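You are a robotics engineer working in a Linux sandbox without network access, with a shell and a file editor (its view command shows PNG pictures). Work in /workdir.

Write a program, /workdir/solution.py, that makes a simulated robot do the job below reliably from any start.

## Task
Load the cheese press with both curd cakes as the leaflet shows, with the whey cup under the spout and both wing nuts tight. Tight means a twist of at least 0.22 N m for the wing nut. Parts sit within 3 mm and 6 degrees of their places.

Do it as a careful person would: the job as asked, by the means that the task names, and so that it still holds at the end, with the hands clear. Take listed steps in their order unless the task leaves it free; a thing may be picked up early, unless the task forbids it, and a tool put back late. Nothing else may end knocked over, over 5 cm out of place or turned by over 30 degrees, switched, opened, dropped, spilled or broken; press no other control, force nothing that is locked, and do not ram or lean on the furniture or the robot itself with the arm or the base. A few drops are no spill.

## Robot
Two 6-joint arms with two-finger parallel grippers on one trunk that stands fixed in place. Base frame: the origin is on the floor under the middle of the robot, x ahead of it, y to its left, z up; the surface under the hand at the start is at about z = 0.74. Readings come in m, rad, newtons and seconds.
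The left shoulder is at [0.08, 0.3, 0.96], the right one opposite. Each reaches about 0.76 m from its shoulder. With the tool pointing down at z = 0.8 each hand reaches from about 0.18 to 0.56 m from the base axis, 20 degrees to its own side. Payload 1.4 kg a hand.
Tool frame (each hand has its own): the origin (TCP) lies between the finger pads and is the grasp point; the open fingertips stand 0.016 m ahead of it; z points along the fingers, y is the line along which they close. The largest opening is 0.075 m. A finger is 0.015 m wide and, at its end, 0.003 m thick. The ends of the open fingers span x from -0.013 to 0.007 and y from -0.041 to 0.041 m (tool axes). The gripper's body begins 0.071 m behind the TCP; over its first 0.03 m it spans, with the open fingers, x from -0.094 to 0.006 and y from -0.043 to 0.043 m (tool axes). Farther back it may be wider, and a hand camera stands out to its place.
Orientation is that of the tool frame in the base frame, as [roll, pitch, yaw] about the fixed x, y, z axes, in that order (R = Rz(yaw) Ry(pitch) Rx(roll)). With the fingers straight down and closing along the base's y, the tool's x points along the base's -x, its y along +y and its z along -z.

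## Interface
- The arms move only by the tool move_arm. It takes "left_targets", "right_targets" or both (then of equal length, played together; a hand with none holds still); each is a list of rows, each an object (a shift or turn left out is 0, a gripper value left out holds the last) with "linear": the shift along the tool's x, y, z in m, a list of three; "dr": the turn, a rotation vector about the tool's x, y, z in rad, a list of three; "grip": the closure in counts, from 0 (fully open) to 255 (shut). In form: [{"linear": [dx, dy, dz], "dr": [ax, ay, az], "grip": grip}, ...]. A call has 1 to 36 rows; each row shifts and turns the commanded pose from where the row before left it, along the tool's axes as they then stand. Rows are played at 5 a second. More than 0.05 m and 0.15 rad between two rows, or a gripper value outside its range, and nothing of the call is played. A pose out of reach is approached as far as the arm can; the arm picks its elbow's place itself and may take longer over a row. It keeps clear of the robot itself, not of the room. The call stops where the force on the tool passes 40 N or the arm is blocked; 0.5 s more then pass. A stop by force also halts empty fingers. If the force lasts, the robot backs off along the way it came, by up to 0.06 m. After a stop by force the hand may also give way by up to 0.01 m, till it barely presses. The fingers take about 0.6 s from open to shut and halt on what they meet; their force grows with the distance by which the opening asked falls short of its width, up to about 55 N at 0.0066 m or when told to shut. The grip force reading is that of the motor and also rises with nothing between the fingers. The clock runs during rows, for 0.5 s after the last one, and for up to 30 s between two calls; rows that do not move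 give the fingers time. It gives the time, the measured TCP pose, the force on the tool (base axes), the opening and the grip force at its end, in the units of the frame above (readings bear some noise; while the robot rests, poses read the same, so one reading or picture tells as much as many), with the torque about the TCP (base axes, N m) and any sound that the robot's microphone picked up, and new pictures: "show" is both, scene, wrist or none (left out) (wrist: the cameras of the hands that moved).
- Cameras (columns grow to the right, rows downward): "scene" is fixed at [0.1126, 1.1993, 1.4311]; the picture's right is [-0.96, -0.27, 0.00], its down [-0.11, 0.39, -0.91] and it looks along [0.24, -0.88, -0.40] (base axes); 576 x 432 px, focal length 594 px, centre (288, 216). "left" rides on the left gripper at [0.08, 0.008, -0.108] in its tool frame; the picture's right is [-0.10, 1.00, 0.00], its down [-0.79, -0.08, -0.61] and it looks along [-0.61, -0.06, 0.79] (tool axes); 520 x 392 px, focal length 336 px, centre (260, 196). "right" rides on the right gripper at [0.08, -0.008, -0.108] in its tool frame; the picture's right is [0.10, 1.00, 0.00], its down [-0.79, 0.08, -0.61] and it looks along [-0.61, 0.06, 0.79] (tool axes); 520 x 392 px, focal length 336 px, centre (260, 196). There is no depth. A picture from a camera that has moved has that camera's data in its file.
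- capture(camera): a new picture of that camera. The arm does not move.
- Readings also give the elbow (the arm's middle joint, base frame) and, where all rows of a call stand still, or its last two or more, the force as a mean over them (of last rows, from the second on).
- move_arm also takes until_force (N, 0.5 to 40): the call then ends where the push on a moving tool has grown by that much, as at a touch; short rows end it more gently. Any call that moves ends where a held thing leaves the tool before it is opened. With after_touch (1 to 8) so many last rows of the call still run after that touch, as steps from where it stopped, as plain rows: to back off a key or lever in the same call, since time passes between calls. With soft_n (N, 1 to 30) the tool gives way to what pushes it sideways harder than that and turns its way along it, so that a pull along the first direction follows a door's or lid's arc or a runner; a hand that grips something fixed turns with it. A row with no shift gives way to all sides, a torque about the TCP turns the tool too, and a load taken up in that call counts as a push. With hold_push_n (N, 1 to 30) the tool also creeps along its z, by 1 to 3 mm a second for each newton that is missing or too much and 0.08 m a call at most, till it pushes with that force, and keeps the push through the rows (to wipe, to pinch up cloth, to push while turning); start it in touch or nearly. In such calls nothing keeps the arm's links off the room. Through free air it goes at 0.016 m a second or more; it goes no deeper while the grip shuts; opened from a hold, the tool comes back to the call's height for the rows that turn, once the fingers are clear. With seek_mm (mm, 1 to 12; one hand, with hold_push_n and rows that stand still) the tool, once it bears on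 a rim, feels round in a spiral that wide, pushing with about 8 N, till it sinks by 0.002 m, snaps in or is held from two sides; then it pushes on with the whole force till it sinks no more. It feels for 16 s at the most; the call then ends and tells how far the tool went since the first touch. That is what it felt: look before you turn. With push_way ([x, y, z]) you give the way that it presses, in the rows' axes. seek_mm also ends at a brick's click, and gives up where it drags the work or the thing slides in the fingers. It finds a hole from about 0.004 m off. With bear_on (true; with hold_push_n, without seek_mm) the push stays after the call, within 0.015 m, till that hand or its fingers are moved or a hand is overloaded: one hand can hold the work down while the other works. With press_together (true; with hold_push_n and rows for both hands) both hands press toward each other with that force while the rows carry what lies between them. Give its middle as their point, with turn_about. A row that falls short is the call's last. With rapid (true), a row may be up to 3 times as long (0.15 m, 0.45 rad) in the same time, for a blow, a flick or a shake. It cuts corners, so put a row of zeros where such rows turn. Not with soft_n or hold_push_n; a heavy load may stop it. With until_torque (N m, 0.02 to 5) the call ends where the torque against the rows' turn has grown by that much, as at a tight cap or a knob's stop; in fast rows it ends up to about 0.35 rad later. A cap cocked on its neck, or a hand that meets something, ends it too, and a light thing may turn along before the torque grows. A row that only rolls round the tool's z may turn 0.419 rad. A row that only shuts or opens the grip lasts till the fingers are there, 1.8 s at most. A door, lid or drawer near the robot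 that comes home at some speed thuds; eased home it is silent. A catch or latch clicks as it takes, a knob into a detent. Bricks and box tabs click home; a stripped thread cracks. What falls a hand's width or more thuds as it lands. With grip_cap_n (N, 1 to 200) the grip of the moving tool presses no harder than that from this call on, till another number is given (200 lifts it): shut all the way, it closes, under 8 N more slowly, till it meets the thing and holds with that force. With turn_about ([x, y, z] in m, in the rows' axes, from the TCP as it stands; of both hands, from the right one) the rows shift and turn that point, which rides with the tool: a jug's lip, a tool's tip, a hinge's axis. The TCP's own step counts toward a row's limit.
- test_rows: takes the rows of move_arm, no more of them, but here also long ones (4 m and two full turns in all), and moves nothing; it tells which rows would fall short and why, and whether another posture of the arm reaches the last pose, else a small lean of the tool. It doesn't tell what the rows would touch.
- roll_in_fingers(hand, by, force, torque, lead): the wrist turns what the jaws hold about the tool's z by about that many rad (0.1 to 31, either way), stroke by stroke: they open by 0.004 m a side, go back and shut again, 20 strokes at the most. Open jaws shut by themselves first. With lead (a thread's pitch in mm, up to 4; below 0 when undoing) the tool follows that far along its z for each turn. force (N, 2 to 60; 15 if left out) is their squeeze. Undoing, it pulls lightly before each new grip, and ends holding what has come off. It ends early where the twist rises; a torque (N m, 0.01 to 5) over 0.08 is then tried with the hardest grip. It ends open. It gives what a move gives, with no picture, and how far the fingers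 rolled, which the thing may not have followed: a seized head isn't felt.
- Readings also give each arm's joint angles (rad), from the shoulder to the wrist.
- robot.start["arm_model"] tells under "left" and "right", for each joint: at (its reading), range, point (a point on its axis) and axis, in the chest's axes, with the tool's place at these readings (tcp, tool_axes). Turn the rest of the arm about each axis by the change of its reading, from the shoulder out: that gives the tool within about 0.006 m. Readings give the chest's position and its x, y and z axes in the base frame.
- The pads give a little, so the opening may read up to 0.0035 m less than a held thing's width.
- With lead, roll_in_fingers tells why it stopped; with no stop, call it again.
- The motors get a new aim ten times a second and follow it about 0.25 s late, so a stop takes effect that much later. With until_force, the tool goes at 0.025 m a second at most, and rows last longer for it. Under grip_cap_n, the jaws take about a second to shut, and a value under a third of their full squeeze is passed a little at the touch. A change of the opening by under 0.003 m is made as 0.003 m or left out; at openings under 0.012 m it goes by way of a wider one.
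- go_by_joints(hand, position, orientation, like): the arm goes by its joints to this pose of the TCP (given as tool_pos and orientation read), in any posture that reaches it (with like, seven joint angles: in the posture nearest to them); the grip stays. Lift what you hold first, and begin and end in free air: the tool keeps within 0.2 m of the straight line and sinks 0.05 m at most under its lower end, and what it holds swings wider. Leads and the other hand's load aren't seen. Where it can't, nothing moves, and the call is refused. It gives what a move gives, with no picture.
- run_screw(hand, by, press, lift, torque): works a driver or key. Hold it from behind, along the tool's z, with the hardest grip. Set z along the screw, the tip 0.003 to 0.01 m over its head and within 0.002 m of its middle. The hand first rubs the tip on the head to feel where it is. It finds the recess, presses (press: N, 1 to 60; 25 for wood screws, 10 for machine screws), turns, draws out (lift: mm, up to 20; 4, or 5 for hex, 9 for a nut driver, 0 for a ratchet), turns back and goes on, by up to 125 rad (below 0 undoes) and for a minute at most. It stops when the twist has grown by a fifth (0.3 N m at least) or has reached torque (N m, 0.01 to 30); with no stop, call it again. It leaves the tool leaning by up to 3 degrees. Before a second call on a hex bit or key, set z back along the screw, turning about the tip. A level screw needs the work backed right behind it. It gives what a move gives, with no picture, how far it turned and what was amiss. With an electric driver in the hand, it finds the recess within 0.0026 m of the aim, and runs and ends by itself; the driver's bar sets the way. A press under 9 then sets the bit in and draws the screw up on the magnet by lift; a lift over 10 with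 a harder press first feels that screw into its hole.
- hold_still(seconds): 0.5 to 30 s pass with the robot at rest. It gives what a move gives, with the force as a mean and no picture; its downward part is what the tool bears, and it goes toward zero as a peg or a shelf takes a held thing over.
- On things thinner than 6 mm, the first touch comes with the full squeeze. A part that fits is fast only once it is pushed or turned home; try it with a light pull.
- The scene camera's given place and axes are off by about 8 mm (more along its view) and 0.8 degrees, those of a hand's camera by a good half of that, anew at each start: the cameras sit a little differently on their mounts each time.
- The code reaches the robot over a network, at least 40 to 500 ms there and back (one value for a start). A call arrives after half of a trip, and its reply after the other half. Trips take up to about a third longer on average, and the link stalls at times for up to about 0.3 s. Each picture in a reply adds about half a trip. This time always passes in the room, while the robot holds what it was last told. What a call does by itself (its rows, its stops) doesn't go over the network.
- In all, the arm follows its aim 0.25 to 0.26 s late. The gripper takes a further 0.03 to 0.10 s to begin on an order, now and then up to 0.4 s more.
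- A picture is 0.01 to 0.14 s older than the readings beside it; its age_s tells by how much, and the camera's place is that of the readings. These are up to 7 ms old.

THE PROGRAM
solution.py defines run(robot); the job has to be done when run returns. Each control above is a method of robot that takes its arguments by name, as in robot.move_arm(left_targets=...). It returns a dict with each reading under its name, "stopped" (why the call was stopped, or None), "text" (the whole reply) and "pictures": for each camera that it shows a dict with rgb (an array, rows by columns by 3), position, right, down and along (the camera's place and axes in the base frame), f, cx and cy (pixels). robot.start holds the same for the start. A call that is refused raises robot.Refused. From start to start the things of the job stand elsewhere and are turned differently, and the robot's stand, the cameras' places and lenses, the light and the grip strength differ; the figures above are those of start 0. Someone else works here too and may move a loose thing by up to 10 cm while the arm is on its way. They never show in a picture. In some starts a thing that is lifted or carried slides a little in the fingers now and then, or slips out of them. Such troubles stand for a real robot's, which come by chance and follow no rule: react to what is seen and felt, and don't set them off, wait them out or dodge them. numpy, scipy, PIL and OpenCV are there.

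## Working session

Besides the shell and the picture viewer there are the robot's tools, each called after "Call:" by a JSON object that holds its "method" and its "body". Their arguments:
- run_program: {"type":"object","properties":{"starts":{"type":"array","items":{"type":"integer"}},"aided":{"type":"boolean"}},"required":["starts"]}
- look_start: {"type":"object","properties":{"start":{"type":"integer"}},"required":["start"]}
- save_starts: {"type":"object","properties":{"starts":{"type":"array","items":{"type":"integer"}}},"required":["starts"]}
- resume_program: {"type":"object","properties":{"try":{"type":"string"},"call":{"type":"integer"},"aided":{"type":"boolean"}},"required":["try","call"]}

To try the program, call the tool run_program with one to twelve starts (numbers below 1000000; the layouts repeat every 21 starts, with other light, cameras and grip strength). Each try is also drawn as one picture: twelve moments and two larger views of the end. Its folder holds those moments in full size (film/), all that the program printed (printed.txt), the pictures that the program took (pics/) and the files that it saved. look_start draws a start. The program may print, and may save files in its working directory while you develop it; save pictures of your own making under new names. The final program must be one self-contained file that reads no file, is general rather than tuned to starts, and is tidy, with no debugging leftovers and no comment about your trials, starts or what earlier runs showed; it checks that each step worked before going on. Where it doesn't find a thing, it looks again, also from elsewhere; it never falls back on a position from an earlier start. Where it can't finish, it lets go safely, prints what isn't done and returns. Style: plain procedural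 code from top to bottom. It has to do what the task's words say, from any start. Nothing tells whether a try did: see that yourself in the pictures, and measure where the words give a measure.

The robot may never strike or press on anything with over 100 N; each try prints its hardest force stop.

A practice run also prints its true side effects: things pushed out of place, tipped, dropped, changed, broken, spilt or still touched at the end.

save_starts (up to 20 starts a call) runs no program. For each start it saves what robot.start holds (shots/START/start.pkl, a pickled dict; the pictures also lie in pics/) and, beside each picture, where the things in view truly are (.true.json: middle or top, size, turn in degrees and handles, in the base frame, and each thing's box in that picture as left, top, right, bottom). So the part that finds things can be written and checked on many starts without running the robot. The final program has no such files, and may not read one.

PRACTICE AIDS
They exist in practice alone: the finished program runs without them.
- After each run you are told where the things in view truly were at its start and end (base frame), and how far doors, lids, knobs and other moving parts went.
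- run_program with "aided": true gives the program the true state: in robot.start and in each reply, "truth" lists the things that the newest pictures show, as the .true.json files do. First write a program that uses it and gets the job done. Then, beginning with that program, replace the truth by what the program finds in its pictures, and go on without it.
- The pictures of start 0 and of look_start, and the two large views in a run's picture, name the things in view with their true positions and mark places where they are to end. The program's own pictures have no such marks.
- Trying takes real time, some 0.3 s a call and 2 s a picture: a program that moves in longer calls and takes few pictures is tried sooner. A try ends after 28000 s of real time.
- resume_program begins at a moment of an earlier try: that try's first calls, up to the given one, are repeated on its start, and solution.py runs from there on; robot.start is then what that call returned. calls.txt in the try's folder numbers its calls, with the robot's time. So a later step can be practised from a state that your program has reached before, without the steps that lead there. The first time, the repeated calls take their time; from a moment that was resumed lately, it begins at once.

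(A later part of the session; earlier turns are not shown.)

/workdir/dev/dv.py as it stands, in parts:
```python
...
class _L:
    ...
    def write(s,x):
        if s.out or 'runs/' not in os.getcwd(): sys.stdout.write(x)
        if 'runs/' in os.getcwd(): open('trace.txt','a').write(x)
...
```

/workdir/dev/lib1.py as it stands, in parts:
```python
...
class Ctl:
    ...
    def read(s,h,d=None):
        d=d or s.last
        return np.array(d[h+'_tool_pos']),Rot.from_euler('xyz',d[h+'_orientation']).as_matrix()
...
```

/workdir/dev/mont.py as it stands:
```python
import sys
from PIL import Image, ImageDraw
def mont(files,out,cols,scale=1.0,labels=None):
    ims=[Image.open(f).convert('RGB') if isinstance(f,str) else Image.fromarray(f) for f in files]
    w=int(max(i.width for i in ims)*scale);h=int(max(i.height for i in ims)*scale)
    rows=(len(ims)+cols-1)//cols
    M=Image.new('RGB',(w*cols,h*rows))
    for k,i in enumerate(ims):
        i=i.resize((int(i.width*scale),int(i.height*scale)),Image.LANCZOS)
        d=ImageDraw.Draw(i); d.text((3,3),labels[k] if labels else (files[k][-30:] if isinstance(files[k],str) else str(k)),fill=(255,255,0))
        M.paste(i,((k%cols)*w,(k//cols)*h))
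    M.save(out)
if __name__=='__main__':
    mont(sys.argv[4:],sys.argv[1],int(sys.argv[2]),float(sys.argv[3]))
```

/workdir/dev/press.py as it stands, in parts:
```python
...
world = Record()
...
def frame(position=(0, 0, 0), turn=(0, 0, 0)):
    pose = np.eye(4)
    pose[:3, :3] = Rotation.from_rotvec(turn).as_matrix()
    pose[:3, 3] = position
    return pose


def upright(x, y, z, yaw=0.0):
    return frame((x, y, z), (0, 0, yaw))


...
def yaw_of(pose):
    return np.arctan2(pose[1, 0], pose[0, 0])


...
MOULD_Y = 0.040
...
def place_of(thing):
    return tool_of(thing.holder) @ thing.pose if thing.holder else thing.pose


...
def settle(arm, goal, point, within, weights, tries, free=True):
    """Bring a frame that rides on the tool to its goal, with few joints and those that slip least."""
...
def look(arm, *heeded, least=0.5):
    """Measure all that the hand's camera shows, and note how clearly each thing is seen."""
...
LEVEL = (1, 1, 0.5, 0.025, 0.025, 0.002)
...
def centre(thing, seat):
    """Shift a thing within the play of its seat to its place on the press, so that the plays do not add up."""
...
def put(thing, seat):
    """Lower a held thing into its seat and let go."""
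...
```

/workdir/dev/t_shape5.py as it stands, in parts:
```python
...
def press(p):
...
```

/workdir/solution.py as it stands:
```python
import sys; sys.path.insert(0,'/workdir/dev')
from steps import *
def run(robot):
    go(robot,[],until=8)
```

```bash
cd /workdir; ls dev/src; cat dev/src/80_handle.py
```

```text
10_head.py
20_shapes.py
25_parts.py
30_arm.py
40_vision.py
45_search.py
47_fallen.py
50_motion.py
60_look.py
70_plan.py
80_handle.py
84_bar.py
86_nuts.py
90_job.py
# ---------------------------------------------------------------- taking and putting

LEVEL = (1, 1, 0.5, 0.025, 0.025, 0.002)
SQUARE = (1, 1, 0.5, 0.04, 0.04, 0.06)
GRIPPED = np.array([0.0004, 0.001, 0.0004, 0.008, 0.02, 0.008])
RELEASED = np.array([0.0008, 0.0008, 0.0015, 0.02, 0.02, 0.01])
ASKEW = np.array([0.002, 0.002, 0.002, 0.05, 0.05, 0.03])
ASIDE = np.array([step * axis for step in (0, 1, -1, 2, -2) for axis in np.eye(3)[:2]])


def loose_things():
    return [thing for thing in world.things if thing.kind in HOLDS and not thing.done and not thing.holder]


def shut(arm, way):
    """Shut the fingers with the force that a hold allows; tells whether something stops them."""
    set_grip(arm, 0, way.force)
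    return arm.opening > 0.6 * way.width


def shut_on(arm, thing, way):
    if not shut(arm, way) or abs(arm.opening - way.width + max(way.squeeze, 0.001)) > way.doubt:
        loosen(thing, TUMBLED)
        thing.lost = True
        raise Trouble(f'the fingers missed the {thing.kind}')
    hand_over(thing, arm)
    arm.way = way if arm.opening < way.width + 0.004 else Record(**{**vars(way), 'width': arm.opening})
    refresh_drive(arm, slice(3, 4), 0)
    thing.pose = shifted(thing.pose, (0, -carry(thing.pose, way.point[None])[0, 1], 0))
    loosen(thing, GRIPPED, inv(thing.pose))
    if way.squeeze:
        thing.shape = squeezed(thing.shape, thing.pose[1, :3], arm.opening / way.width)


def sinking(arm, pose):
    """How a pose that rides on the tool, and the joints, move for each metre that the shoulder alone lowers it."""
    tool, rates = chain(arm, joints_of(arm))
    rate = rates[:3, 1] + np.cross(rates[3:, 1], pose[:3, 3] - tool[:3, 3])
    return rate / -rate[2], np.eye(6)[1] / -rate[2]


def way_out(arm, pose):
    """The straight way to a pose higher up or, where that is out of reach, as long a lift by the shoulder."""
    try:
        return straight(arm, pose)
    except Trouble:
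        return [joints_of(arm) - sinking(arm, tool_of(arm))[1] * norm((pose - tool_of(arm))[:3, 3])]


def rise(arm, by):
    """Lift straight up, also under a load that is heavier than thought."""
    goal = shifted(tool_of(arm), by * UP)
    for _ in range(4):
        follow(arm, way_out(arm, goal), 0.012)
        if (goal - tool_of(arm))[2, 3] < 0.005:
            return
    raise Trouble(f'the {arm.name} arm does not come up')


def draw_back(arm, by=BACK):
    follow(arm, way_out(arm, backed(tool_of(arm), by)), 0.012, free=False)


def take(plan):
    """Close in on a thing in steps, measuring it at each, and lift it."""
    arm, thing = plan.arm, plan.thing
    if np.isinf(plan.cost):
        thing.lost = True
        raise Trouble(f'there is no way to take the {thing.kind}')
    rest(other_than(arm))
    set_grip(arm, plan.way.opening)
    grip = thing.pose @ plan.grip
    thing.tried.append(grip)
    travel(arm, reachable(arm, [shifted(backed(grip, back), up * UP)
                                for back in (0.10, 0.07, BACK) for up in (0.04, 0.02, 0)]))
    view = sight(arm, thing)
    for other in loose_things():
        if other.share == 0 and norm((other.pose - grip)[:2, 3]) < 0.25:
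            spot(other, [view], 0.12, 0.72)
    travel(arm, backed(thing.pose @ plan.grip, BACK))
    sight(arm, thing)
    if np.isinf(grip_costs(arm, thing, thing.pose, plan.grip[None], 0.025, plan.way.opening, 0.002)[0]):
        raise Trouble(f'there is no room to take the {thing.kind} that way')
    follow(arm, straight(arm, shifted(thing.pose @ plan.grip, 0.004 * UP)), 0.012)
    sight(arm, thing)
    goal, weights = thing.pose @ plan.grip @ frame(PAD), (1, 1, 1, 0.04, 0.04, 0.04)
    settle(arm, goal, frame(PAD), 0.001, weights, 5)
    if plan.way.shy:
        set_grip(arm, plan.way.width + 0.007)
        tips = carry(goal @ frame(-PAD), hand_skin(arm.opening))[:, 2].min()
        gap = tips - carry(thing.pose, thing.shape.skin)[:, 2].min()
        settle(arm, shifted(goal, -min(gap + 0.001, 0.009) * UP), frame(PAD), 0.001, weights, 3, free=False)
    shut_on(arm, thing, plan.way)
    thing.source, thing.tried = place_of(thing)[:3, 3], []
    rise(arm, 0.025)
    sight(arm, thing)


def let_go(arm, height):
    """Open the fingers round a thing that then stands at this height, and draw them back."""
    thing = arm.held
    set_grip(arm, arm.way.width + 0.010)
    hand_over(thing, None)
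    loosen(thing, RELEASED)
    thing.pose = shifted(thing.pose, (height - thing.pose[2, 3]) * UP)
    draw_back(arm)


def set_down(thing, place):
    arm = thing.holder
    travel(arm, shifted(place, 0.02 * UP) @ inv(thing.pose))
    look(arm)
    settle(arm, shifted(place, 0.01 * UP), thing.pose, 0.002, LEVEL, 2)
    follow(arm, straight(arm, shifted(place, -0.002 * UP) @ inv(thing.pose)), 0.004, free=False)
    let_go(arm, place[2, 3])
    thing.source = place[:3, 3]
    if tilt_of(place) > TIPS_BACK:
        loosen(thing, TUMBLED)
    elif tilt_of(place) > 0.02:
        reset_thing(thing, upright(*thing.pose[:2, 3], TABLE, yaw_of(thing.pose)), STANDING)
    look(arm, thing)
    thing.lost = not thing.share
    if thing.lost:
        find_again(thing)
    check_ends(thing)


def rod_frame(side, height, yaw=0.0):
    return world.press.pose @ upright(0, side * ROD_Y, height, yaw)


def watch_rod(arm, side):
    """Hold the camera near the top of a rod, if the other hand leaves room for it."""
    top = rod_frame(side, ROD_TOP)[:3, 3]
    poses = [leaning(top + (-away * np.cos(heading), -away * np.sin(heading), 0.05), heading, lean)
             for aways in ((0.06, 0.09, 0.12), (0.16, 0.2)) for heading in -arm.side * np.radians([70, 60, 50, 40])
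             for lean in (0.6, 0.75) for away in aways]
    travel(arm, reachable(arm, poses + [around_shoulder(arm, *REST)]))


def seat_in(base, place, mouth, until, within, play=0.002, tilt=0.09, front=0.0, turns=ANY, rod=0):
    """A seat by its place on a base.  Its mouth is so high, a part is let go so high, has to be
    lined up within so much and may show so much play and tilt.  It may have to come in from
    the front, or go over a rod, which the other hand's camera then watches."""
    return Record(base=base, place=place, mouth=mouth, until=until, within=within, play=play, tilt=tilt, front=front,
                  turns=turns, rod=rod, lowest=max(until, 0), rise=mouth - max(until, 0) + 0.015)


def open_seats(kind):
    """The empty seats for a kind of part, by their side of the press."""
    press, placed, seats = world.press, world.placed, {}
    if kind == 'cup':
        seats[0] = seat_in(press, (CUP_X, 0, PLATE), 0.0065, -0.004, 0.0006)
    if kind == 'pan':
        seats[0] = seat_in(press, (0, 0, BED), 0.008, -0.004, 0.0007, play=0.0007, tilt=0.04, front=0.065, turns=(0,))
    for side in SIDES:
        if kind == 'mould' and ('pan', 0) in placed:
            seats[side] = seat_in(placed['pan', 0], (0, side * MOULD_Y, 0.004), 0.004, -0.004, 0.0006,
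                                  play=0.001, tilt=0.055)
        if kind == 'cake' and ('mould', side) in placed:
            seats[side] = seat_in(placed['mould', side], (0, 0, 0.0035), 0.0665, 0.0405, 0.001, play=0.004)
        if kind == 'follower' and ('cake', side) in placed:
            seats[side] = seat_in(placed['mould', side], (0, 0, 0.049), 0.021, 0.001, 0.0008)
        if kind == 'nut':
            seats[side] = seat_in(press, (0, side * ROD_Y, THREAD_START), ROD_TOP - THREAD_START, -0.004, 0.0005,
                                  tilt=0.2, turns=ANY[::2], rod=side)
    return {side: Record(side=side, **vars(seat)) for side, seat in seats.items() if (kind, side) not in placed}


def over_seat(seat, height, turn=0.0):
    return upright(*carry(seat.base.pose, seat.place + height * UP[None])[0], yaw_of(seat.base.pose) + turn)


def line_up(thing, seat, turn, aside):
    """Hold a thing just over the mouth of its seat."""
    arm, weights = thing.holder, SQUARE if len(seat.turns) == 1 else LEVEL
    for _ in range(5):
        if seat.rod:
            look(other_than(arm), thing)
        sight(arm, thing, seat.base)
        goal = shifted(over_seat(seat, seat.mouth, turn), aside - 0.0025 * sinking(arm, place_of(thing))[0])
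        centred = norm((place_of(thing) - goal)[:2, 3]) < 1.3 * seat.within
        if centred and settle(arm, goal, thing.pose, seat.within, weights, 0):
            return
        settle(arm, goal, thing.pose, 0.8 * seat.within, weights, 4)


def sits_in(thing, seat):
    miss = inv(over_seat(seat, 0)) @ thing.pose
    turned = abs(yaw_of(miss)) if len(seat.turns) == 1 else 0
    near = max(norm(miss[:2, 3]), abs(miss[2, 3])) < 0.003 + seat.play
    return near and tilt_of(miss) < seat.tilt and turned < 0.09 and not thing.lost


def check_seat(arm, thing, seat):
    """Make sure that a thing sits where it belongs, if need be from other sides."""
    look(arm, thing, seat.base)
    for aside in (0, 0.4, -0.4):
        if not thing.share or not sits_in(thing, seat):
            loosen(thing, ASKEW * (abs(aside) + 0.2))
            travel(arm, overlook(arm, thing.pose[:3, 3] + thing.shape.high[2] * UP, aside, 0.2))
            look(arm, thing, seat.base)
    thing.lost, thing.source = not thing.share, thing.pose[:3, 3]
    check_ends(thing)
    if not sits_in(thing, seat):
        raise Trouble(f'the {thing.kind} does not sit in its place')


def sink(thing, seat, turn, aside):
    """Lower a lined-up thing, into a deep seat first only a little; tells whether it went in."""
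    arm = thing.holder

    def height():
        return (place_of(thing) - over_seat(seat, 0))[2, 3]

    deep = [(seat.mouth - 0.007, seat.mouth - 0.003), (seat.until, seat.mouth - 0.012)]
    for depth, enough in deep if seat.mouth - seat.lowest > 0.012 else [(seat.until, seat.mouth / 2)]:
        start = min(height(), seat.mouth - 0.002)
        entered = joints_of(arm) + sinking(arm, place_of(thing))[1] * (height() - start)
        depths = np.linspace(start, depth, int(abs(start - depth) / 0.012) + 2)[1:]
        path = through(arm, [shifted(over_seat(seat, level, turn), aside) @ inv(thing.pose) for level in depths], entered)
        follow(arm, [entered, *path], 0.004, free=False)
        look(arm)
        if height() > enough:
            rise(arm, max(seat.mouth + 0.006 - height(), 0.008))
            return False
    return True


def centre(thing, seat):
    """Shift a thing within the play of its seat to its place on the press, so that the plays do not add up."""
    arm, weights = thing.holder, SQUARE if len(seat.turns) == 1 else LEVEL
    spot, height = (0, seat.side * MOULD_Y, 0) if seat.side else seat.place, place_of(thing)[2, 3]
    for _ in range(3):
        goal = upright(*(world.press.pose @ frame(spot))[:2, 3], height,
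                       yaw_of(world.press.pose if len(seat.turns) == 1 else place_of(thing)))
        if norm((place_of(thing) - goal)[:2, 3]) < 0.0006:
            return
        settle(arm, goal, thing.pose, 0.0005, weights, 3, free=False)
        look(arm)


def put(thing, seat):
    """Lower a held thing into its seat and let go."""
    arm = thing.holder
    turn = best_turn(thing, over_seat(seat, seat.lowest), seat.rise, seat.turns)

    def at(height, short=0.0):
        return over_seat(seat, height, turn) @ frame((-short, 0, 0))

    travel(arm, at(seat.mouth + 0.015, seat.front) @ inv(thing.pose))
    if seat.front:
        sight(arm, thing, seat.base)
        settle(arm, at(seat.mouth + 0.015, seat.front), thing.pose, 0.002, SQUARE, 3)
        follow(arm, straight(arm, at(seat.mouth + 0.012) @ inv(thing.pose)), 0.012)
    if seat.rod:
        watch_rod(other_than(arm), seat.rod)
    for aside in 1.5 * seat.within * ASIDE:
        line_up(thing, seat, turn, aside)
        if sink(thing, seat, turn, aside):
            if not seat.rod:
                centre(thing, seat)
            let_go(arm, at(0)[2, 3])
            return check_seat(arm, thing, seat)
    raise Trouble(f'the {thing.kind} does not go into its seat')
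```

```bash
cd /workdir; cat > /tmp/tw.py <<'EOF'
p='dev/src/80_handle.py'
s=open(p).read()
a=s.index('def centre(thing, seat):')
b=s.index('def put(thing, seat):')
new='''def centre(thing, side):
    """Shift a thing within its play onto the middle line of a stack, so that the plays do not add up."""
    arm, height = thing.holder, place_of(thing)[2, 3]
    for _ in range(3):
        goal = upright(*(world.press.pose @ frame((0, side * MOULD_Y, 0)))[:2, 3], height, yaw_of(place_of(thing)))
        if norm((place_of(thing) - goal)[:2, 3]) < 0.0006:
            return
        settle(arm, goal, thing.pose, 0.0005, LEVEL, 3, free=False)
        look(arm)


'''
s=s[:a]+new+s[b:]
s=s.replace('''            if not seat.rod:
                centre(thing, seat)
''','''            if seat.side and not seat.rod:
                centre(thing, seat.side)
''')
open(p,'w').write(s)
EOF
python3 /tmp/tw.py; sh dev/build.sh; grep -n "centre" dev/dv.py dev/press.py | head -30; cd dev; timeout 300 python3 t_smoke.py 039_start46 02 42 | tail -20
```

```text
dev/dv.py:69:    k=NAMES[t['name']];yaw=np.radians(t['yaw']+90*(k=='pan'));p=upright(*t['centre'][:2],t['foot_top_z'][0],yaw)
dev/dv.py:76:    return f"{thing.kind} est {(c*1e3).round(1)} yaw {np.degrees(yaw_of(p)):.1f} tilt {np.degrees(tilt_of(p)):.1f}"+(f" | true {np.array(t['centre'])*1e3} yaw {t['yaw']} tilt {t['tilt']}" if t else '')
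dev/dv.py:106:    wrap('centre',lambda r,n,t,s:say(' CENTRED',t.kind,off(t),world.robot.n-n,'calls',tell(t)),lambda t,s:say(' LANDED',t.kind,off(t),tell(t)))
dev/press.py:551:                  focal=picture['f'], centre=np.array([picture['cx'], picture['cy']]) - 0.5,
dev/press.py:560:    return view.focal * points[..., :2] / np.maximum(points[..., 2:], 0.02) + view.centre
dev/press.py:1849:        centred = norm((place_of(thing) - goal)[:2, 3]) < 1.3 * seat.within
dev/press.py:1850:        if centred and settle(arm, goal, thing.pose, seat.within, weights, 0):
dev/press.py:1897:def centre(thing, side):
dev/press.py:1927:                centre(thing, seat.side)
[106 t=207 w=4]  look l pre0.93 boa0.86 cak1.00 mou0.73 mou0.97 fol0.97 bar0.97 pan0.74 cup0.86 nut0.75
[108 t=210 w=4]  look l pre0.83 boa1.00 cak1.00 mou0.72 mou0.72 fol0.78 bar0.90 cup0.73
[110 t=214 w=5]  look l pre0.89 mou0.74 pan0.76
[115 t=222 w=5]  settle True 5 calls [ 0.7 -0.   0.4] [-6. -1. -5.]
[116 t=225 w=5]  grip (0, 10) -> 0.0588 12.0
[118 t=227 w=5]  look l pre0.96 mou0.82 mou0.79 fol0.83 bar0.88 pan0.67 cup0.66 mould est [414.9 361.9 799.5] yaw -0.5 tilt 0.2 | true [418. 355. 798.] yaw -91.0 tilt 0
[118 t=227 w=5]  TAKEN mould est [414.9 361.9 799.5] yaw -0.5 tilt 0.2 | true [418. 355. 798.] yaw -91.0 tilt 0
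[120 t=234 w=6]  look l pre0.60 mou0.70 fol0.99 fol1.00 bar0.98 pan0.72 nut0.66 mould est [542.3  21.2 857.3] yaw -8.4 tilt 0.3 | true [539.  13. 857.] yaw -100.0 tilt 1
[124 t=241 w=6]  settle False 4 calls [-0.4 -1.3  0.8] [ -2.   9. -22.]
[125 t=241 w=6]  look l pre0.52 mou0.78 fol0.99 fol0.97 bar0.97 pan0.71 nut0.70 mould est [541.   17.4 848.2] yaw -10.3 tilt 0.6 | true [538.   9. 848.] yaw -101.0 tilt 1
[128 t=246 w=6]  settle True 3 calls [-0.1 -0.2 -0.1] [  1.  10. -24.]
[129 t=246 w=7]  look l pre0.00 mou0.75 fol1.00 fol1.00 bar0.96 pan0.73 nut0.71 mould est [541.8  17.8 848.6] yaw -10.4 tilt 0.5 | true [539.   9. 849.] yaw -101.0 tilt 1
[133 t=254 w=7]  settle True 4 calls [-0.3  0.1  0.3] [  7.   4. -50.]
[134 t=254 w=7]  look l pre0.52 mou0.78 fol0.99 fol1.00 bar0.97 pan0.75 nut0.86 mould est [540.5  17.6 848.7] yaw -11.9 tilt 0.4 | true [537.   9. 849.] yaw -103.0 tilt 1
[135 t=256 w=7]  settle True 1 calls [-0.1 -0.3  0.5] [ 10.  -1. -59.]
[136 t=256 w=8]  look l pre0.00 mou0.77 fol1.00 fol0.97 bar0.96 pan0.76 nut0.78 mould est [541.   17.7 848.8] yaw -12.3 tilt 0.5 | true [538.   9. 849.] yaw -103.0 tilt 1
[136 t=256 w=8]  LINED mould est [541.   17.7 848.8] yaw -12.3 tilt 0.5 | true [538.   9. 849.] yaw -103.0 tilt 1
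[138 t=259 w=8]  look l pre0.00 mou0.75 fol1.00 fol0.93 bar0.92 pan0.70 nut0.71 mould est [542.7  17.9 840.8] yaw -8.9 tilt 0.4 | true [540.  10. 841.] yaw -100.0 tilt 0
[138 t=259 w=8]  LANDED mould [  4.4 -42.5  65.9] mould est [542.7  17.9 840.8] yaw -8.9 tilt 0.4 | true [540.  10. 841.] yaw -100.0 tilt 0
diverged at 141: move_arm vs capture
```

```bash
cd /workdir; cat dev/src/90_job.py; cat dev/src/10_head.py
```

```text
# ---------------------------------------------------------------- the job

SYMMETRY = dict(pan=(0,), bar=(0, np.pi), nut=(0, np.pi))
AWKWARD = 9.0


def make_way(thing, plan_for, limit):
    """Move a thing, or else a neighbour, to a place where a plan for it opens up that costs less than a limit."""
    for mover in sorted(loose_things(), key=lambda other: norm((other.pose - thing.pose)[:2, 3]))[:4]:
        stood, turns = mover.pose, SYMMETRY.get(mover.kind, ANY)
        for place in free_places(mover):
            move = cheapest([plan_move(arm, mover, place, 0.02, turns) for arm in world.arms])
            mover.pose = place
            helps = move.cost < AWKWARD and plan_for(thing).cost < limit
            mover.pose = stood
            if helps:
                take(move)
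                return set_down(mover, place @ upright(0, 0, 0, best_turn(mover, place, 0.02, turns)))


def has_fallen(thing):
    at_press = distance(PRESS, on_press(thing)[None, :3, 3]) < 0.008
    return tilt_of(thing.pose) > 0.15 or thing.pose[2, 3] > TABLE + 0.02 or at_press


def fetch(kind, plan_for):
    """Take the part of a kind that is easiest to bring to its place, but first one that has fallen."""
    parts = [thing for thing in loose_things() if thing.kind == kind]
    plan = cheapest([plan_for(thing) for thing in list(filter(has_fallen, parts)) or parts])
    thing = plan.thing
    for _ in range(4):
        if plan.cost > AWKWARD and has_fallen(thing):
            if plan_pick_up(thing).cost > 4 * AWKWARD:
                make_way(thing, plan_pick_up, 3 * AWKWARD)
            take(plan_pick_up(thing))
            set_down(thing, resting_pose(thing))
            plan = plan_for(thing)
    if plan.cost > AWKWARD:
        make_way(thing, plan_for, AWKWARD)
        plan = plan_for(thing)
    take(plan)
    return plan


def note_seated(kind):
    """Count as done the parts of a kind that are seen to sit in their seats."""
    for side, seat in open_seats(kind).items():
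        for thing in loose_things():
            if thing.kind == kind and sits_in(thing, seat):
                world.placed[kind, side], thing.done = thing, True


def load(kind, side):
    note_seated(kind)
    seat = open_seats(kind).get(side)
    if seat:
        goal, arms = over_seat(seat, seat.lowest), [arm for arm in world.arms if arm.side != -seat.rod]
        plan = fetch(kind, lambda part: cheapest([plan_move(arm, part, goal, seat.rise, seat.turns) for arm in arms]))
        put(plan.thing, seat)
        note_seated(kind)


def load_bar():
    bar = all_of('bar')[0]
    if not bar.holder:
        pass_bar(fetch('bar', lambda part: cheapest([plan_bar(part, arm) for arm in world.arms])))
    thread_bar(bar)
    bar.done = True


STEPS = [('finding the parts', find_parts), ('the cup', load, 'cup', 0), ('the pan', load, 'pan', 0),
         ('the right mould', load, 'mould', -1), ('the left mould', load, 'mould', 1),
         ('the left cake', load, 'cake', 1), ('the right cake', load, 'cake', -1),
         ('the left follower', load, 'follower', 1), ('the right follower', load, 'follower', -1),
         ('the bar', load_bar), ('the right nut', load, 'nut', -1), ('the left nut', load, 'nut', 1),
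         ('tightening the nuts', tighten_nuts)]


def still_holds(arm):
    """Feel whether a hand has its part; one that is gone counts as lost."""
    thing = arm.held
    if thing and not shut(arm, arm.way):
        hand_over(thing, None)
        reset_thing(thing, upright(*thing.pose[:2, 3], TABLE, yaw_of(thing.pose)), STANDING)
        thing.lost, thing.unsure = True, thing.kind in HOLLOW
    return arm.held is not None


def empty_hands(keep_bar):
    """After a mishap: open and draw back, note what has dropped, and put down what is still held."""
    for arm in sorted(world.arms, key=lambda arm: arm.held is not None):
        if still_holds(arm):
            thing = arm.held
            rise(arm, 0.045)
            view = look(arm, thing)
            if not thing.share:
                search_fingers(view, thing)
            if not (keep_bar and arm.way.width == FLAT.width):
                rest(other_than(arm))
                set_down(thing, resting_pose(thing))
        elif clearance(tool_of(arm)[None], moving_skin(arm), scenery(None))[0] < 0.02:
            set_grip(arm, max(arm.opening, 0.06))
            with suppress(Trouble):
                draw_back(arm)


def insist(step, *arguments):
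    """Do a step; after a mishap, sort things out and do it again.  Tells whether it got done."""
    mishaps = 0
    while mishaps < 15:
        try:
            if mishaps:
                empty_hands(step is load_bar)
            for thing in 2 * world.things:
                if thing.lost and step is not withdraw:
                    find_again(thing)
                    check_ends(thing)
            step(*arguments)
            return True
        except (Trouble, world.robot.Refused, ValueError) as trouble:
            print(f'Mishap: {trouble}.')
            mishaps += 5 if isinstance(trouble, Missing) else 1
    return False


def withdraw():
    empty_hands(False)
    for arm in world.arms:
        rest(arm)


def begin(robot):
    world.robot, world.reading, world.cov = robot, robot.start, np.zeros((0, 0))
    world.things, world.press, world.placed = [], None, {}
    world.arms = [make_arm('left', 1), make_arm('right', -1)]
    correct(np.zeros(len(world.cov)))
    take_reading(robot.start)


def run(robot):
    begin(robot)
    steps = list(STEPS)
    while steps and insist(*steps[0][1:]):
        steps.pop(0)
    insist(withdraw)
    if steps:
        print('Not done: ' + ', '.join(step[0] for step in steps) + '.')
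    else:
        print('The press is loaded and both nuts are tight.')
"""Load the cheese press: cup, pan, moulds, cakes, followers, bar and wing nuts.

The hand cameras do all the measuring.  The edges of simple solid models are fitted to each
picture, and one Kalman filter keeps the places of the parts together with the errors of the
arms and of the camera mounts.  Units are metres, radians and newtons.
"""
import heapq
from contextlib import suppress

import cv2
import numpy as np
from numpy.linalg import inv, norm
from scipy.spatial import ConvexHull
from scipy.spatial.distance import cdist
from scipy.spatial.transform import Rotation

TABLE = 0.74
OPEN = 0.075
JOINTS = [0, 1, 3, 4, 5, 6]
UP = np.array([0.0, 0.0, 1.0])


class Record:
    """Named values."""

    def __init__(self, **values):
        vars(self).update(values)


class Trouble(Exception):
    """A step that did not work."""


class Slipped(Trouble):
    """What the hand held has left it."""


class Missing(Trouble):
    """A part that a search of the whole table did not show."""


world = Record()


# ---------------------------------------------------------------- rigid motions

def frame(position=(0, 0, 0), turn=(0, 0, 0)):
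    pose = np.eye(4)
    pose[:3, :3] = Rotation.from_rotvec(turn).as_matrix()
    pose[:3, 3] = position
    return pose


def upright(x, y, z, yaw=0.0):
    return frame((x, y, z), (0, 0, yaw))


def leaning(position, heading, lean, spin=0.0):
    """Tool pose whose fingers lean from straight down toward the heading."""
    return (frame(position, (0, 0, heading)) @ frame(turn=(0, np.pi - lean, 0))
            @ frame(turn=(0, 0, spin)))


def shifted(pose, by):
    pose = np.array(pose)
    pose[..., :3, 3] += by
    return pose


def carry(pose, points):
    return points @ np.swapaxes(pose[..., :3, :3], -1, -2) + pose[..., None, :3, 3]


def turn_of(matrix):
    return Rotation.from_matrix(matrix[..., :3, :3]).as_rotvec()


def yaw_of(pose):
    return np.arctan2(pose[1, 0], pose[0, 0])


def tilt_of(pose):
    return np.arccos(np.clip(pose[..., 2, 2], -1, 1))


def wrapped(angle, period=2 * np.pi):
    return (angle + period / 2) % period - period / 2


def unit(vectors):
    return vectors / np.maximum(norm(vectors, axis=-1, keepdims=True), 1e-12)


def cross_matrix(v):
    return np.cross(np.eye(3), v)


def adjoint(pose):
    rot = pose[:3, :3]
    return np.block([[rot, cross_matrix(pose[:3, 3]) @ rot], [np.zeros((3, 3)), rot]])
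```

```bash
cd /workdir; cp dev/press.py solution.py; cp dev/press.py dev/cand_051.py; cp -r dev/src dev/src_v11; python3 -c "import ast;ast.parse(open('solution.py').read())"; wc solution.py; python3 -m pyflakes solution.py 2>&1 | head
```

```text
  2361  14170 111616 solution.py
python3.13: No module named pyflakes
```

Call:
{"method": "run_program", "body": {"starts": [310,311,312,313,314,315,316,317,318,319]}}

```text
start 310: the program ran to its end; ended at 1970 s after 930 calls; force stops 0; side effects: none; picture: runs/051_start310/film.png
truly, at the start (base frame, m): whey pan middle [0.566, 0.279, 0.749], turned -83.0 degrees; cheese mould middle [0.401, 0.34, 0.775], turned -74.0 degrees; curd cake middle [0.445, -0.23, 0.774], turned -93.0 degrees; wooden follower middle [0.633, -0.238, 0.767], turned -91.0 degrees; cheese mould middle [0.392, 0.229, 0.775], turned -78.0 degrees; curd cake middle [0.44, -0.314, 0.774], turned -93.0 degrees; wooden follower middle [0.556, -0.195, 0.767], turned -109.0 degrees; pressure bar middle [0.532, -0.395, 0.748], turned 0.0 degrees; whey cup middle [0.518, 0.462, 0.762], turned -122.0 degrees; wing nut middle [0.317, -0.375, 0.751], turned -56.0 degrees; wing nut middle [0.609, -0.457, 0.751], turned -74.0 degrees; curd board middle [0.442, -0.272, 0.746], turned -93.0 degrees; press leaflet middle [0.815, 0.12, 0.873], turned -80.0 degrees
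truly, at the end (base frame, m): whey pan middle [0.523, 0.0, 0.811], turned -90.0 degrees; cheese mould middle [0.538, -0.039, 0.841], turned -74.0 degrees; wooden follower middle [0.538, 0.04, 0.882], turned -52.0 degrees; cheese mould middle [0.538, 0.04, 0.841], turned -117.0 degrees; wooden follower middle [0.537, -0.039, 0.882], turned -74.0 degrees; pressure bar middle [0.538, 0.001, 0.917], turned 90.0 degrees; whey cup middle [0.448, 0.0, 0.772], turned -111.0 degrees; wing nut middle [0.538, 0.1, 0.936], turned -69.0 degrees; wing nut middle [0.538, -0.1, 0.936], turned -90.0 degrees; curd board middle [0.442, -0.272, 0.746], turned -93.0 degrees
Mishap: the follower is not where it was.
The press is loaded and both nuts are tight.

start 311: the program ran to its end; ended at 2386 s after 928 calls; force stops 0; side effects: none; picture: runs/051_start311/film.png
truly, at the start (base frame, m): whey pan middle [0.563, 0.232, 0.749], turned -103.0 degrees; cheese mould middle [0.325, 0.234, 0.775], turned -106.0 degrees; curd cake middle [0.352, -0.133, 0.774], turned -60.0 degrees; wooden follower middle [0.605, -0.237, 0.767], turned -89.0 degrees; cheese mould middle [0.425, 0.226, 0.775], turned -119.0 degrees; curd cake middle [0.394, -0.206, 0.774], turned -60.0 degrees; wooden follower middle [0.517, -0.222, 0.767], turned -88.0 degrees; pressure bar middle [0.591, -0.39, 0.748], turned -3.0 degrees; whey cup middle [0.357, 0.328, 0.762], turned -70.0 degrees; wing nut middle [0.405, -0.449, 0.751], turned -62.0 degrees; wing nut middle [0.491, -0.469, 0.751], turned -119.0 degrees; curd board middle [0.373, -0.169, 0.746], turned -60.0 degrees
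truly, at the end (base frame, m): whey pan middle [0.524, 0.001, 0.811], turned -90.0 degrees; cheese mould middle [0.538, -0.039, 0.841], turned -75.0 degrees; wooden follower middle [0.539, 0.04, 0.882], turned -70.0 degrees; cheese mould middle [0.538, 0.041, 0.841], turned -60.0 degrees; wooden follower middle [0.538, -0.04, 0.882], turned -64.0 degrees; pressure bar middle [0.538, -0.001, 0.917], turned 90.0 degrees; whey cup middle [0.448, 0.0, 0.773], turned -10.0 degrees; wing nut middle [0.538, 0.1, 0.936], turned -66.0 degrees; wing nut middle [0.538, -0.1, 0.936], turned -81.0 degrees; curd board middle [0.373, -0.169, 0.746], turned -60.0 degrees
Mishap: the right arm stopped in row 8 (right hand): the held thing left the tool; the commanded pose is now the measured one.
The press is loaded and both nuts are tight.

start 312: the program ran to its end; ended at 2034 s after 884 calls; force stops 0; side effects: none; picture: runs/051_start312/film.png
truly, at the start (base frame, m): whey pan middle [0.562, 0.335, 0.749], turned -96.0 degrees; cheese mould middle [0.419, 0.346, 0.775], turned -83.0 degrees; curd cake middle [0.365, -0.124, 0.774], turned -92.0 degrees; wooden follower middle [0.597, -0.17, 0.767], turned -107.0 degrees; cheese mould middle [0.358, 0.24, 0.775], turned -70.0 degrees; curd cake middle [0.362, -0.208, 0.774], turned -92.0 degrees; wooden follower middle [0.502, -0.185, 0.767], turned -83.0 degrees; pressure bar middle [0.544, -0.33, 0.748], turned -4.0 degrees; whey cup middle [0.485, 0.521, 0.762], turned -92.0 degrees; wing nut middle [0.37, -0.314, 0.751], turned -78.0 degrees; wing nut middle [0.525, -0.424, 0.751], turned -117.0 degrees; curd board middle [0.363, -0.166, 0.746], turned -92.0 degrees; press leaflet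 middle [0.798, 0.176, 0.873], turned -76.0 degrees
truly, at the end (base frame, m): whey pan middle [0.524, 0.051, 0.811], turned -90.0 degrees; cheese mould middle [0.539, 0.011, 0.841], turned -73.0 degrees; wooden follower middle [0.539, 0.09, 0.882], turned -94.0 degrees; cheese mould middle [0.538, 0.09, 0.841], turned 173.0 degrees; wooden follower middle [0.539, 0.011, 0.882], turned -51.0 degrees; pressure bar middle [0.539, 0.049, 0.917], turned 90.0 degrees; whey cup middle [0.448, 0.05, 0.773], turned -81.0 degrees; wing nut middle [0.538, 0.15, 0.936], turned -62.0 degrees; wing nut middle [0.538, -0.05, 0.936], turned -94.0 degrees; curd board middle [0.363, -0.166, 0.746], turned -92.0 degrees
The press is loaded and both nuts are tight.

start 313: the program ran to its end; ended at 2357 s after 1090 calls; force stops 0; side effects: none; picture: runs/051_start313/film.png
truly, at the start (base frame, m): whey pan middle [0.623, 0.323, 0.749], turned -59.0 degrees; cheese mould middle [0.32, 0.269, 0.775], turned -53.0 degrees; curd cake middle [0.374, -0.204, 0.774], turned -104.0 degrees; wooden follower middle [0.654, -0.233, 0.767], turned -117.0 degrees; cheese mould middle [0.55, 0.171, 0.775], turned -80.0 degrees; curd cake middle [0.353, -0.286, 0.774], turned -104.0 degrees; wooden follower middle [0.513, -0.264, 0.767], turned -97.0 degrees; pressure bar middle [0.587, -0.384, 0.748], turned 6.0 degrees; whey cup middle [0.435, 0.435, 0.762], turned -91.0 degrees; wing nut middle [0.437, -0.487, 0.751], turned -127.0 degrees; wing nut middle [0.533, -0.502, 0.751], turned -60.0 degrees; curd board middle [0.364, -0.245, 0.746], turned -104.0 degrees
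truly, at the end (base frame, m): whey pan middle [0.522, 0.001, 0.811], turned -90.0 degrees; cheese mould middle [0.537, 0.041, 0.841], turned -30.0 degrees; wooden follower middle [0.535, -0.039, 0.882], turned -118.0 degrees; cheese mould middle [0.536, -0.039, 0.841], turned -52.0 degrees; wooden follower middle [0.537, 0.04, 0.882], turned -30.0 degrees; pressure bar middle [0.538, 0.0, 0.917], turned 90.0 degrees; whey cup middle [0.449, 0.0, 0.772], turned -69.0 degrees; wing nut middle [0.538, 0.1, 0.935], turned 89.0 degrees; wing nut middle [0.538, -0.1, 0.936], turned -59.0 degrees; curd board middle [0.364, -0.245, 0.746], turned -104.0 degrees
The press is loaded and both nuts are tight.

start 314: the program ran to its end; ended at 2104 s after 853 calls; force stops 0; side effects: none; picture: runs/051_start314/film.png
truly, at the start (base frame, m): whey pan middle [0.593, 0.294, 0.749], turned -82.0 degrees; cheese mould middle [0.345, 0.234, 0.775], turned -101.0 degrees; curd cake middle [0.399, -0.22, 0.774], turned -75.0 degrees; wooden follower middle [0.539, -0.175, 0.767], turned -105.0 degrees; cheese mould middle [0.434, 0.225, 0.775], turned -68.0 degrees; curd cake middle [0.422, -0.301, 0.774], turned -75.0 degrees; wooden follower middle [0.54, -0.27, 0.767], turned -111.0 degrees; pressure bar middle [0.535, -0.387, 0.748], turned 0.0 degrees; whey cup middle [0.482, 0.459, 0.762], turned -63.0 degrees; wing nut middle [0.404, -0.477, 0.751], turned -125.0 degrees; wing nut middle [0.582, -0.484, 0.751], turned -105.0 degrees; curd board middle [0.41, -0.26, 0.746], turned -75.0 degrees; press leaflet middle [0.725, -0.068, 0.873], turned -90.0 degrees
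truly, at the end (base frame, m): whey pan middle [0.523, 0.001, 0.811], turned -90.0 degrees; cheese mould middle [0.538, -0.04, 0.841], turned -73.0 degrees; wooden follower middle [0.537, -0.04, 0.882], turned -165.0 degrees; cheese mould middle [0.537, 0.04, 0.841], turned -28.0 degrees; wooden follower middle [0.538, 0.041, 0.882], turned -51.0 degrees; pressure bar middle [0.538, 0.0, 0.917], turned 90.0 degrees; whey cup middle [0.449, 0.0, 0.772], turned -124.0 degrees; wing nut middle [0.538, 0.1, 0.936], turned -67.0 degrees; wing nut middle [0.538, -0.1, 0.936], turned -96.0 degrees; curd board middle [0.41, -0.26, 0.746], turned -75.0 degrees
Mishap: the mould is not where it was.
Mishap: the right arm stopped in row 6 (right hand): the held thing left the tool; the commanded pose is now the measured one.
The press is loaded and both nuts are tight.

start 315: the program ran to its end; ended at 2436 s after 1021 calls; force stops 0; side effects: none; picture: runs/051_start315/film.png
truly, at the start (base frame, m): whey pan middle [0.579, 0.25, 0.749], turned -70.0 degrees; cheese mould middle [0.331, 0.287, 0.775], turned -122.0 degrees; curd cake middle [0.337, -0.179, 0.774], turned -101.0 degrees; wooden follower middle [0.45, -0.178, 0.767], turned -63.0 degrees; cheese mould middle [0.442, 0.234, 0.775], turned -88.0 degrees; curd cake middle [0.321, -0.262, 0.774], turned -101.0 degrees; wooden follower middle [0.504, -0.297, 0.767], turned -80.0 degrees; pressure bar middle [0.576, -0.388, 0.748], turned -9.0 degrees; whey cup middle [0.605, 0.403, 0.762], turned -64.0 degrees; wing nut middle [0.477, -0.482, 0.751], turned -127.0 degrees; wing nut middle [0.386, -0.352, 0.751], turned -98.0 degrees; curd board middle [0.329, -0.22, 0.746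], turned -101.0 degrees
truly, at the end (base frame, m): whey pan middle [0.522, 0.001, 0.811], turned -90.0 degrees; cheese mould middle [0.536, 0.04, 0.841], turned -62.0 degrees; wooden follower middle [0.536, -0.038, 0.882], turned -136.0 degrees; cheese mould middle [0.536, -0.039, 0.841], turned 180.0 degrees; wooden follower middle [0.535, 0.04, 0.882], turned -100.0 degrees; pressure bar middle [0.538, 0.001, 0.917], turned 90.0 degrees; whey cup middle [0.448, 0.0, 0.772], turned -55.0 degrees; wing nut middle [0.538, -0.1, 0.936], turned -54.0 degrees; wing nut middle [0.538, 0.1, 0.935], turned 115.0 degrees; curd board middle [0.329, -0.22, 0.746], turned -101.0 degrees
The press is loaded and both nuts are tight.

start 316: the program ran to its end; ended at 1842 s after 866 calls; force stops 0; side effects: none; picture: runs/051_start316/film.png
truly, at the start (base frame, m): whey pan middle [0.627, 0.311, 0.749], turned -119.0 degrees; cheese mould middle [0.36, 0.304, 0.775], turned -90.0 degrees; curd cake middle [0.361, -0.185, 0.774], turned -66.0 degrees; wooden follower middle [0.617, -0.219, 0.767], turned -102.0 degrees; cheese mould middle [0.464, 0.199, 0.775], turned -83.0 degrees; curd cake middle [0.395, -0.262, 0.774], turned -66.0 degrees; wooden follower middle [0.529, -0.211, 0.767], turned -83.0 degrees; pressure bar middle [0.546, -0.385, 0.748], turned 10.0 degrees; whey cup middle [0.457, 0.439, 0.762], turned -113.0 degrees; wing nut middle [0.314, -0.457, 0.751], turned -97.0 degrees; wing nut middle [0.489, -0.465, 0.751], turned -101.0 degrees; curd board middle [0.378, -0.224, 0.746], turned -66.0 degrees
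truly, at the end (base frame, m): whey pan middle [0.524, -0.001, 0.811], turned -90.0 degrees; cheese mould middle [0.539, 0.04, 0.841], turned -41.0 degrees; wooden follower middle [0.538, 0.039, 0.882], turned -87.0 degrees; cheese mould middle [0.538, -0.041, 0.841], turned -55.0 degrees; wooden follower middle [0.537, -0.041, 0.882], turned -122.0 degrees; pressure bar middle [0.537, 0.0, 0.917], turned 90.0 degrees; whey cup middle [0.447, -0.001, 0.772], turned -82.0 degrees; wing nut middle [0.538, 0.1, 0.936], turned 152.0 degrees; wing nut middle [0.538, -0.1, 0.936], turned -60.0 degrees; curd board middle [0.378, -0.224, 0.746], turned -66.0 degrees
The press is loaded and both nuts are tight.

start 317: the program ran to its end; ended at 2212 s after 1088 calls; force stops 0; side effects: none; picture: runs/051_start317/film.png
truly, at the start (base frame, m): whey pan middle [0.562, 0.332, 0.749], turned -86.0 degrees; cheese mould middle [0.407, 0.36, 0.775], turned -56.0 degrees; curd cake middle [0.443, -0.141, 0.774], turned -81.0 degrees; wooden follower middle [0.634, -0.088, 0.767], turned -75.0 degrees; cheese mould middle [0.38, 0.223, 0.775], turned -72.0 degrees; curd cake middle [0.457, -0.224, 0.774], turned -81.0 degrees; wooden follower middle [0.643, -0.194, 0.767], turned -95.0 degrees; pressure bar middle [0.498, -0.339, 0.748], turned 9.0 degrees; whey cup middle [0.413, 0.462, 0.762], turned -69.0 degrees; wing nut middle [0.397, -0.458, 0.751], turned -81.0 degrees; wing nut middle [0.568, -0.456, 0.751], turned -85.0 degrees; curd board middle [0.45, -0.182, 0.746], turned -81.0 degrees
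truly, at the end (base frame, m): whey pan middle [0.523, 0.05, 0.811], turned -90.0 degrees; cheese mould middle [0.538, 0.01, 0.841], turned -67.0 degrees; wooden follower middle [0.537, 0.011, 0.882], turned -131.0 degrees; cheese mould middle [0.537, 0.09, 0.841], turned -113.0 degrees; wooden follower middle [0.536, 0.089, 0.882], turned -66.0 degrees; pressure bar middle [0.538, 0.049, 0.917], turned 90.0 degrees; whey cup middle [0.448, 0.049, 0.772], turned -38.0 degrees; wing nut middle [0.538, -0.05, 0.936], turned -59.0 degrees; wing nut middle [0.538, 0.15, 0.936], turned 118.0 degrees; curd board middle [0.45, -0.182, 0.746], turned -81.0 degrees
The press is loaded and both nuts are tight.

start 318: the program ran to its end; ended at 1903 s after 892 calls; force stops 0; side effects: none; picture: runs/051_start318/film.png
truly, at the start (base frame, m): whey pan middle [0.557, 0.231, 0.749], turned -91.0 degrees; cheese mould middle [0.333, 0.226, 0.775], turned -74.0 degrees; curd cake middle [0.367, -0.18, 0.774], turned -84.0 degrees; wooden follower middle [0.509, -0.181, 0.767], turned -89.0 degrees; cheese mould middle [0.449, 0.21, 0.775], turned -91.0 degrees; curd cake middle [0.377, -0.263, 0.774], turned -84.0 degrees; wooden follower middle [0.614, -0.313, 0.767], turned -98.0 degrees; pressure bar middle [0.543, -0.384, 0.748], turned -2.0 degrees; whey cup middle [0.54, 0.435, 0.762], turned -80.0 degrees; wing nut middle [0.389, -0.479, 0.751], turned -80.0 degrees; wing nut middle [0.638, -0.464, 0.751], turned -77.0 degrees; curd board middle [0.372, -0.222, 0.746], turned -84.0 degrees
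truly, at the end (base frame, m): whey pan middle [0.523, 0.001, 0.811], turned -90.0 degrees; cheese mould middle [0.537, 0.04, 0.841], turned -4.0 degrees; wooden follower middle [0.536, -0.04, 0.882], turned -139.0 degrees; cheese mould middle [0.537, -0.039, 0.841], turned -159.0 degrees; wooden follower middle [0.536, 0.04, 0.882], turned -50.0 degrees; pressure bar middle [0.538, -0.001, 0.917], turned 90.0 degrees; whey cup middle [0.448, -0.001, 0.772], turned -71.0 degrees; wing nut middle [0.538, 0.1, 0.936], turned -66.0 degrees; wing nut middle [0.538, -0.1, 0.936], turned -88.0 degrees; curd board middle [0.372, -0.222, 0.746], turned -84.0 degrees
The press is loaded and both nuts are tight.

start 319: the program ran to its end; ended at 2067 s after 899 calls; force stops 0; side effects: none; picture: runs/051_start319/film.png
truly, at the start (base frame, m): whey pan middle [0.646, 0.304, 0.749], turned -123.0 degrees; cheese mould middle [0.418, 0.355, 0.775], turned -91.0 degrees; curd cake middle [0.382, -0.139, 0.774], turned -112.0 degrees; wooden follower middle [0.525, -0.126, 0.767], turned -72.0 degrees; cheese mould middle [0.386, 0.223, 0.775], turned -55.0 degrees; curd cake middle [0.351, -0.217, 0.774], turned -112.0 degrees; wooden follower middle [0.5, -0.213, 0.767], turned -82.0 degrees; pressure bar middle [0.505, -0.359, 0.748], turned -2.0 degrees; whey cup middle [0.367, 0.43, 0.762], turned -89.0 degrees; wing nut middle [0.414, -0.461, 0.751], turned -117.0 degrees; wing nut middle [0.568, -0.453, 0.751], turned -119.0 degrees; curd board middle [0.366, -0.178, 0.746], turned -112.0 degrees; press leaflet middle [0.745, -0.075, 0.873], turned -99.0 degrees
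truly, at the end (base frame, m): whey pan middle [0.523, 0.051, 0.811], turned -90.0 degrees; cheese mould middle [0.537, 0.011, 0.841], turned -103.0 degrees; wooden follower middle [0.536, 0.089, 0.882], turned -93.0 degrees; cheese mould middle [0.537, 0.09, 0.841], turned -166.0 degrees; wooden follower middle [0.536, 0.01, 0.882], turned -111.0 degrees; pressure bar middle [0.538, 0.049, 0.917], turned 90.0 degrees; wing nut middle [0.538, 0.15, 0.936], turned 159.0 degrees; wing nut middle [0.538, -0.05, 0.936], turned -62.0 degrees; curd board middle [0.366, -0.178, 0.746], turned -112.0 degrees
Mishap: the follower is not where it was.
The press is loaded and both nuts are tight.
```

```bash
cd /workdir; for d in runs/051_start31*; do ls $d/pics/*.png | tail -1; done > /tmp/last.txt; cat /tmp/last.txt; python3 dev/mont.py dev/m.png 5 0.55 $(cat /tmp/last.txt); ls runs/051_start319 runs/051_start319/film; cat dev/t_off.py
```

```text
runs/051_start310/pics/995_left.png
runs/051_start311/pics/993_left.png
runs/051_start312/pics/947_left.png
runs/051_start313/pics/997_right.png
runs/051_start314/pics/916_left.png
runs/051_start315/pics/997_left.png
runs/051_start316/pics/929_left.png
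runs/051_start317/pics/995_right.png
runs/051_start318/pics/956_left.png
runs/051_start319/pics/963_right.png
runs/051_start319:
calls.txt
film
film.png
pics
printed.txt
solution.py

runs/051_start319/film:
00_0s.png
01_56s.png
02_132s.png
03_217s.png
04_338s.png
05_521s.png
06_712s.png
07_929s.png
08_1148s.png
09_1418s.png
10_1751s.png
11_2067s.png
import pickle,glob,numpy as np
np.set_printoptions(precision=1,suppress=True,linewidth=200)
allrel={k:[] for k in ('pan','mould','cake','follower')};allabs={k:[] for k in allrel}
for f in sorted(glob.glob('runs/03[6-9]*/log.pkl')):
    L=pickle.load(open(f,'rb'));last={}
    T=[t for _,_,d in L for t in (d.get('truth') or [])]
    nuts=[t['centre'] for t in T if t['name']=='wing nut' and t['centre'][2]>0.93]
    if not nuts: continue
    px,py=nuts[-1][0],round((nuts[-1][1]-0.1*np.sign(nuts[-1][1]))/0.05)*0.05
    for t in T:
        c=np.array(t['centre'])-(px,py,0);k={'whey pan':'pan','cheese mould':'mould','curd cake':'cake','wooden follower':'follower'}.get(t['name'])
        if k=='pan' and abs(c[1])<.01: last[k,0]=(c[:2]+(0.0146,0))*1e3;last['yaw']=t['yaw']
        elif k and abs(c[0])<.01 and abs(abs(c[1])-.04)<.01 and c[2]<dict(mould=.843,cake=.84,follower=.885).get(k,0): s=int(np.sign(c[1]));last[k,s]=(c[:2]-(0,.04*s))*1e3
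    print(f[5:-8],last.get('yaw'),*[f"{k[0][0]}{v}" for k,v in last.items() if k!='yaw'])
    for key,v in last.items():
        if key=='yaw': continue
        k,s=key;par=dict(pan=None,mould=('pan',0),cake=('mould',s),follower=('mould',s))[k]
        allabs[k].append(np.hypot(*v))
        if par in last: allrel[k].append(np.hypot(*(v-last[par])))
for k in allabs: print(k,'abs',np.sort(allabs[k])[-12:],len(allabs[k]),'rel',np.sort(allrel[k])[-6:])
```

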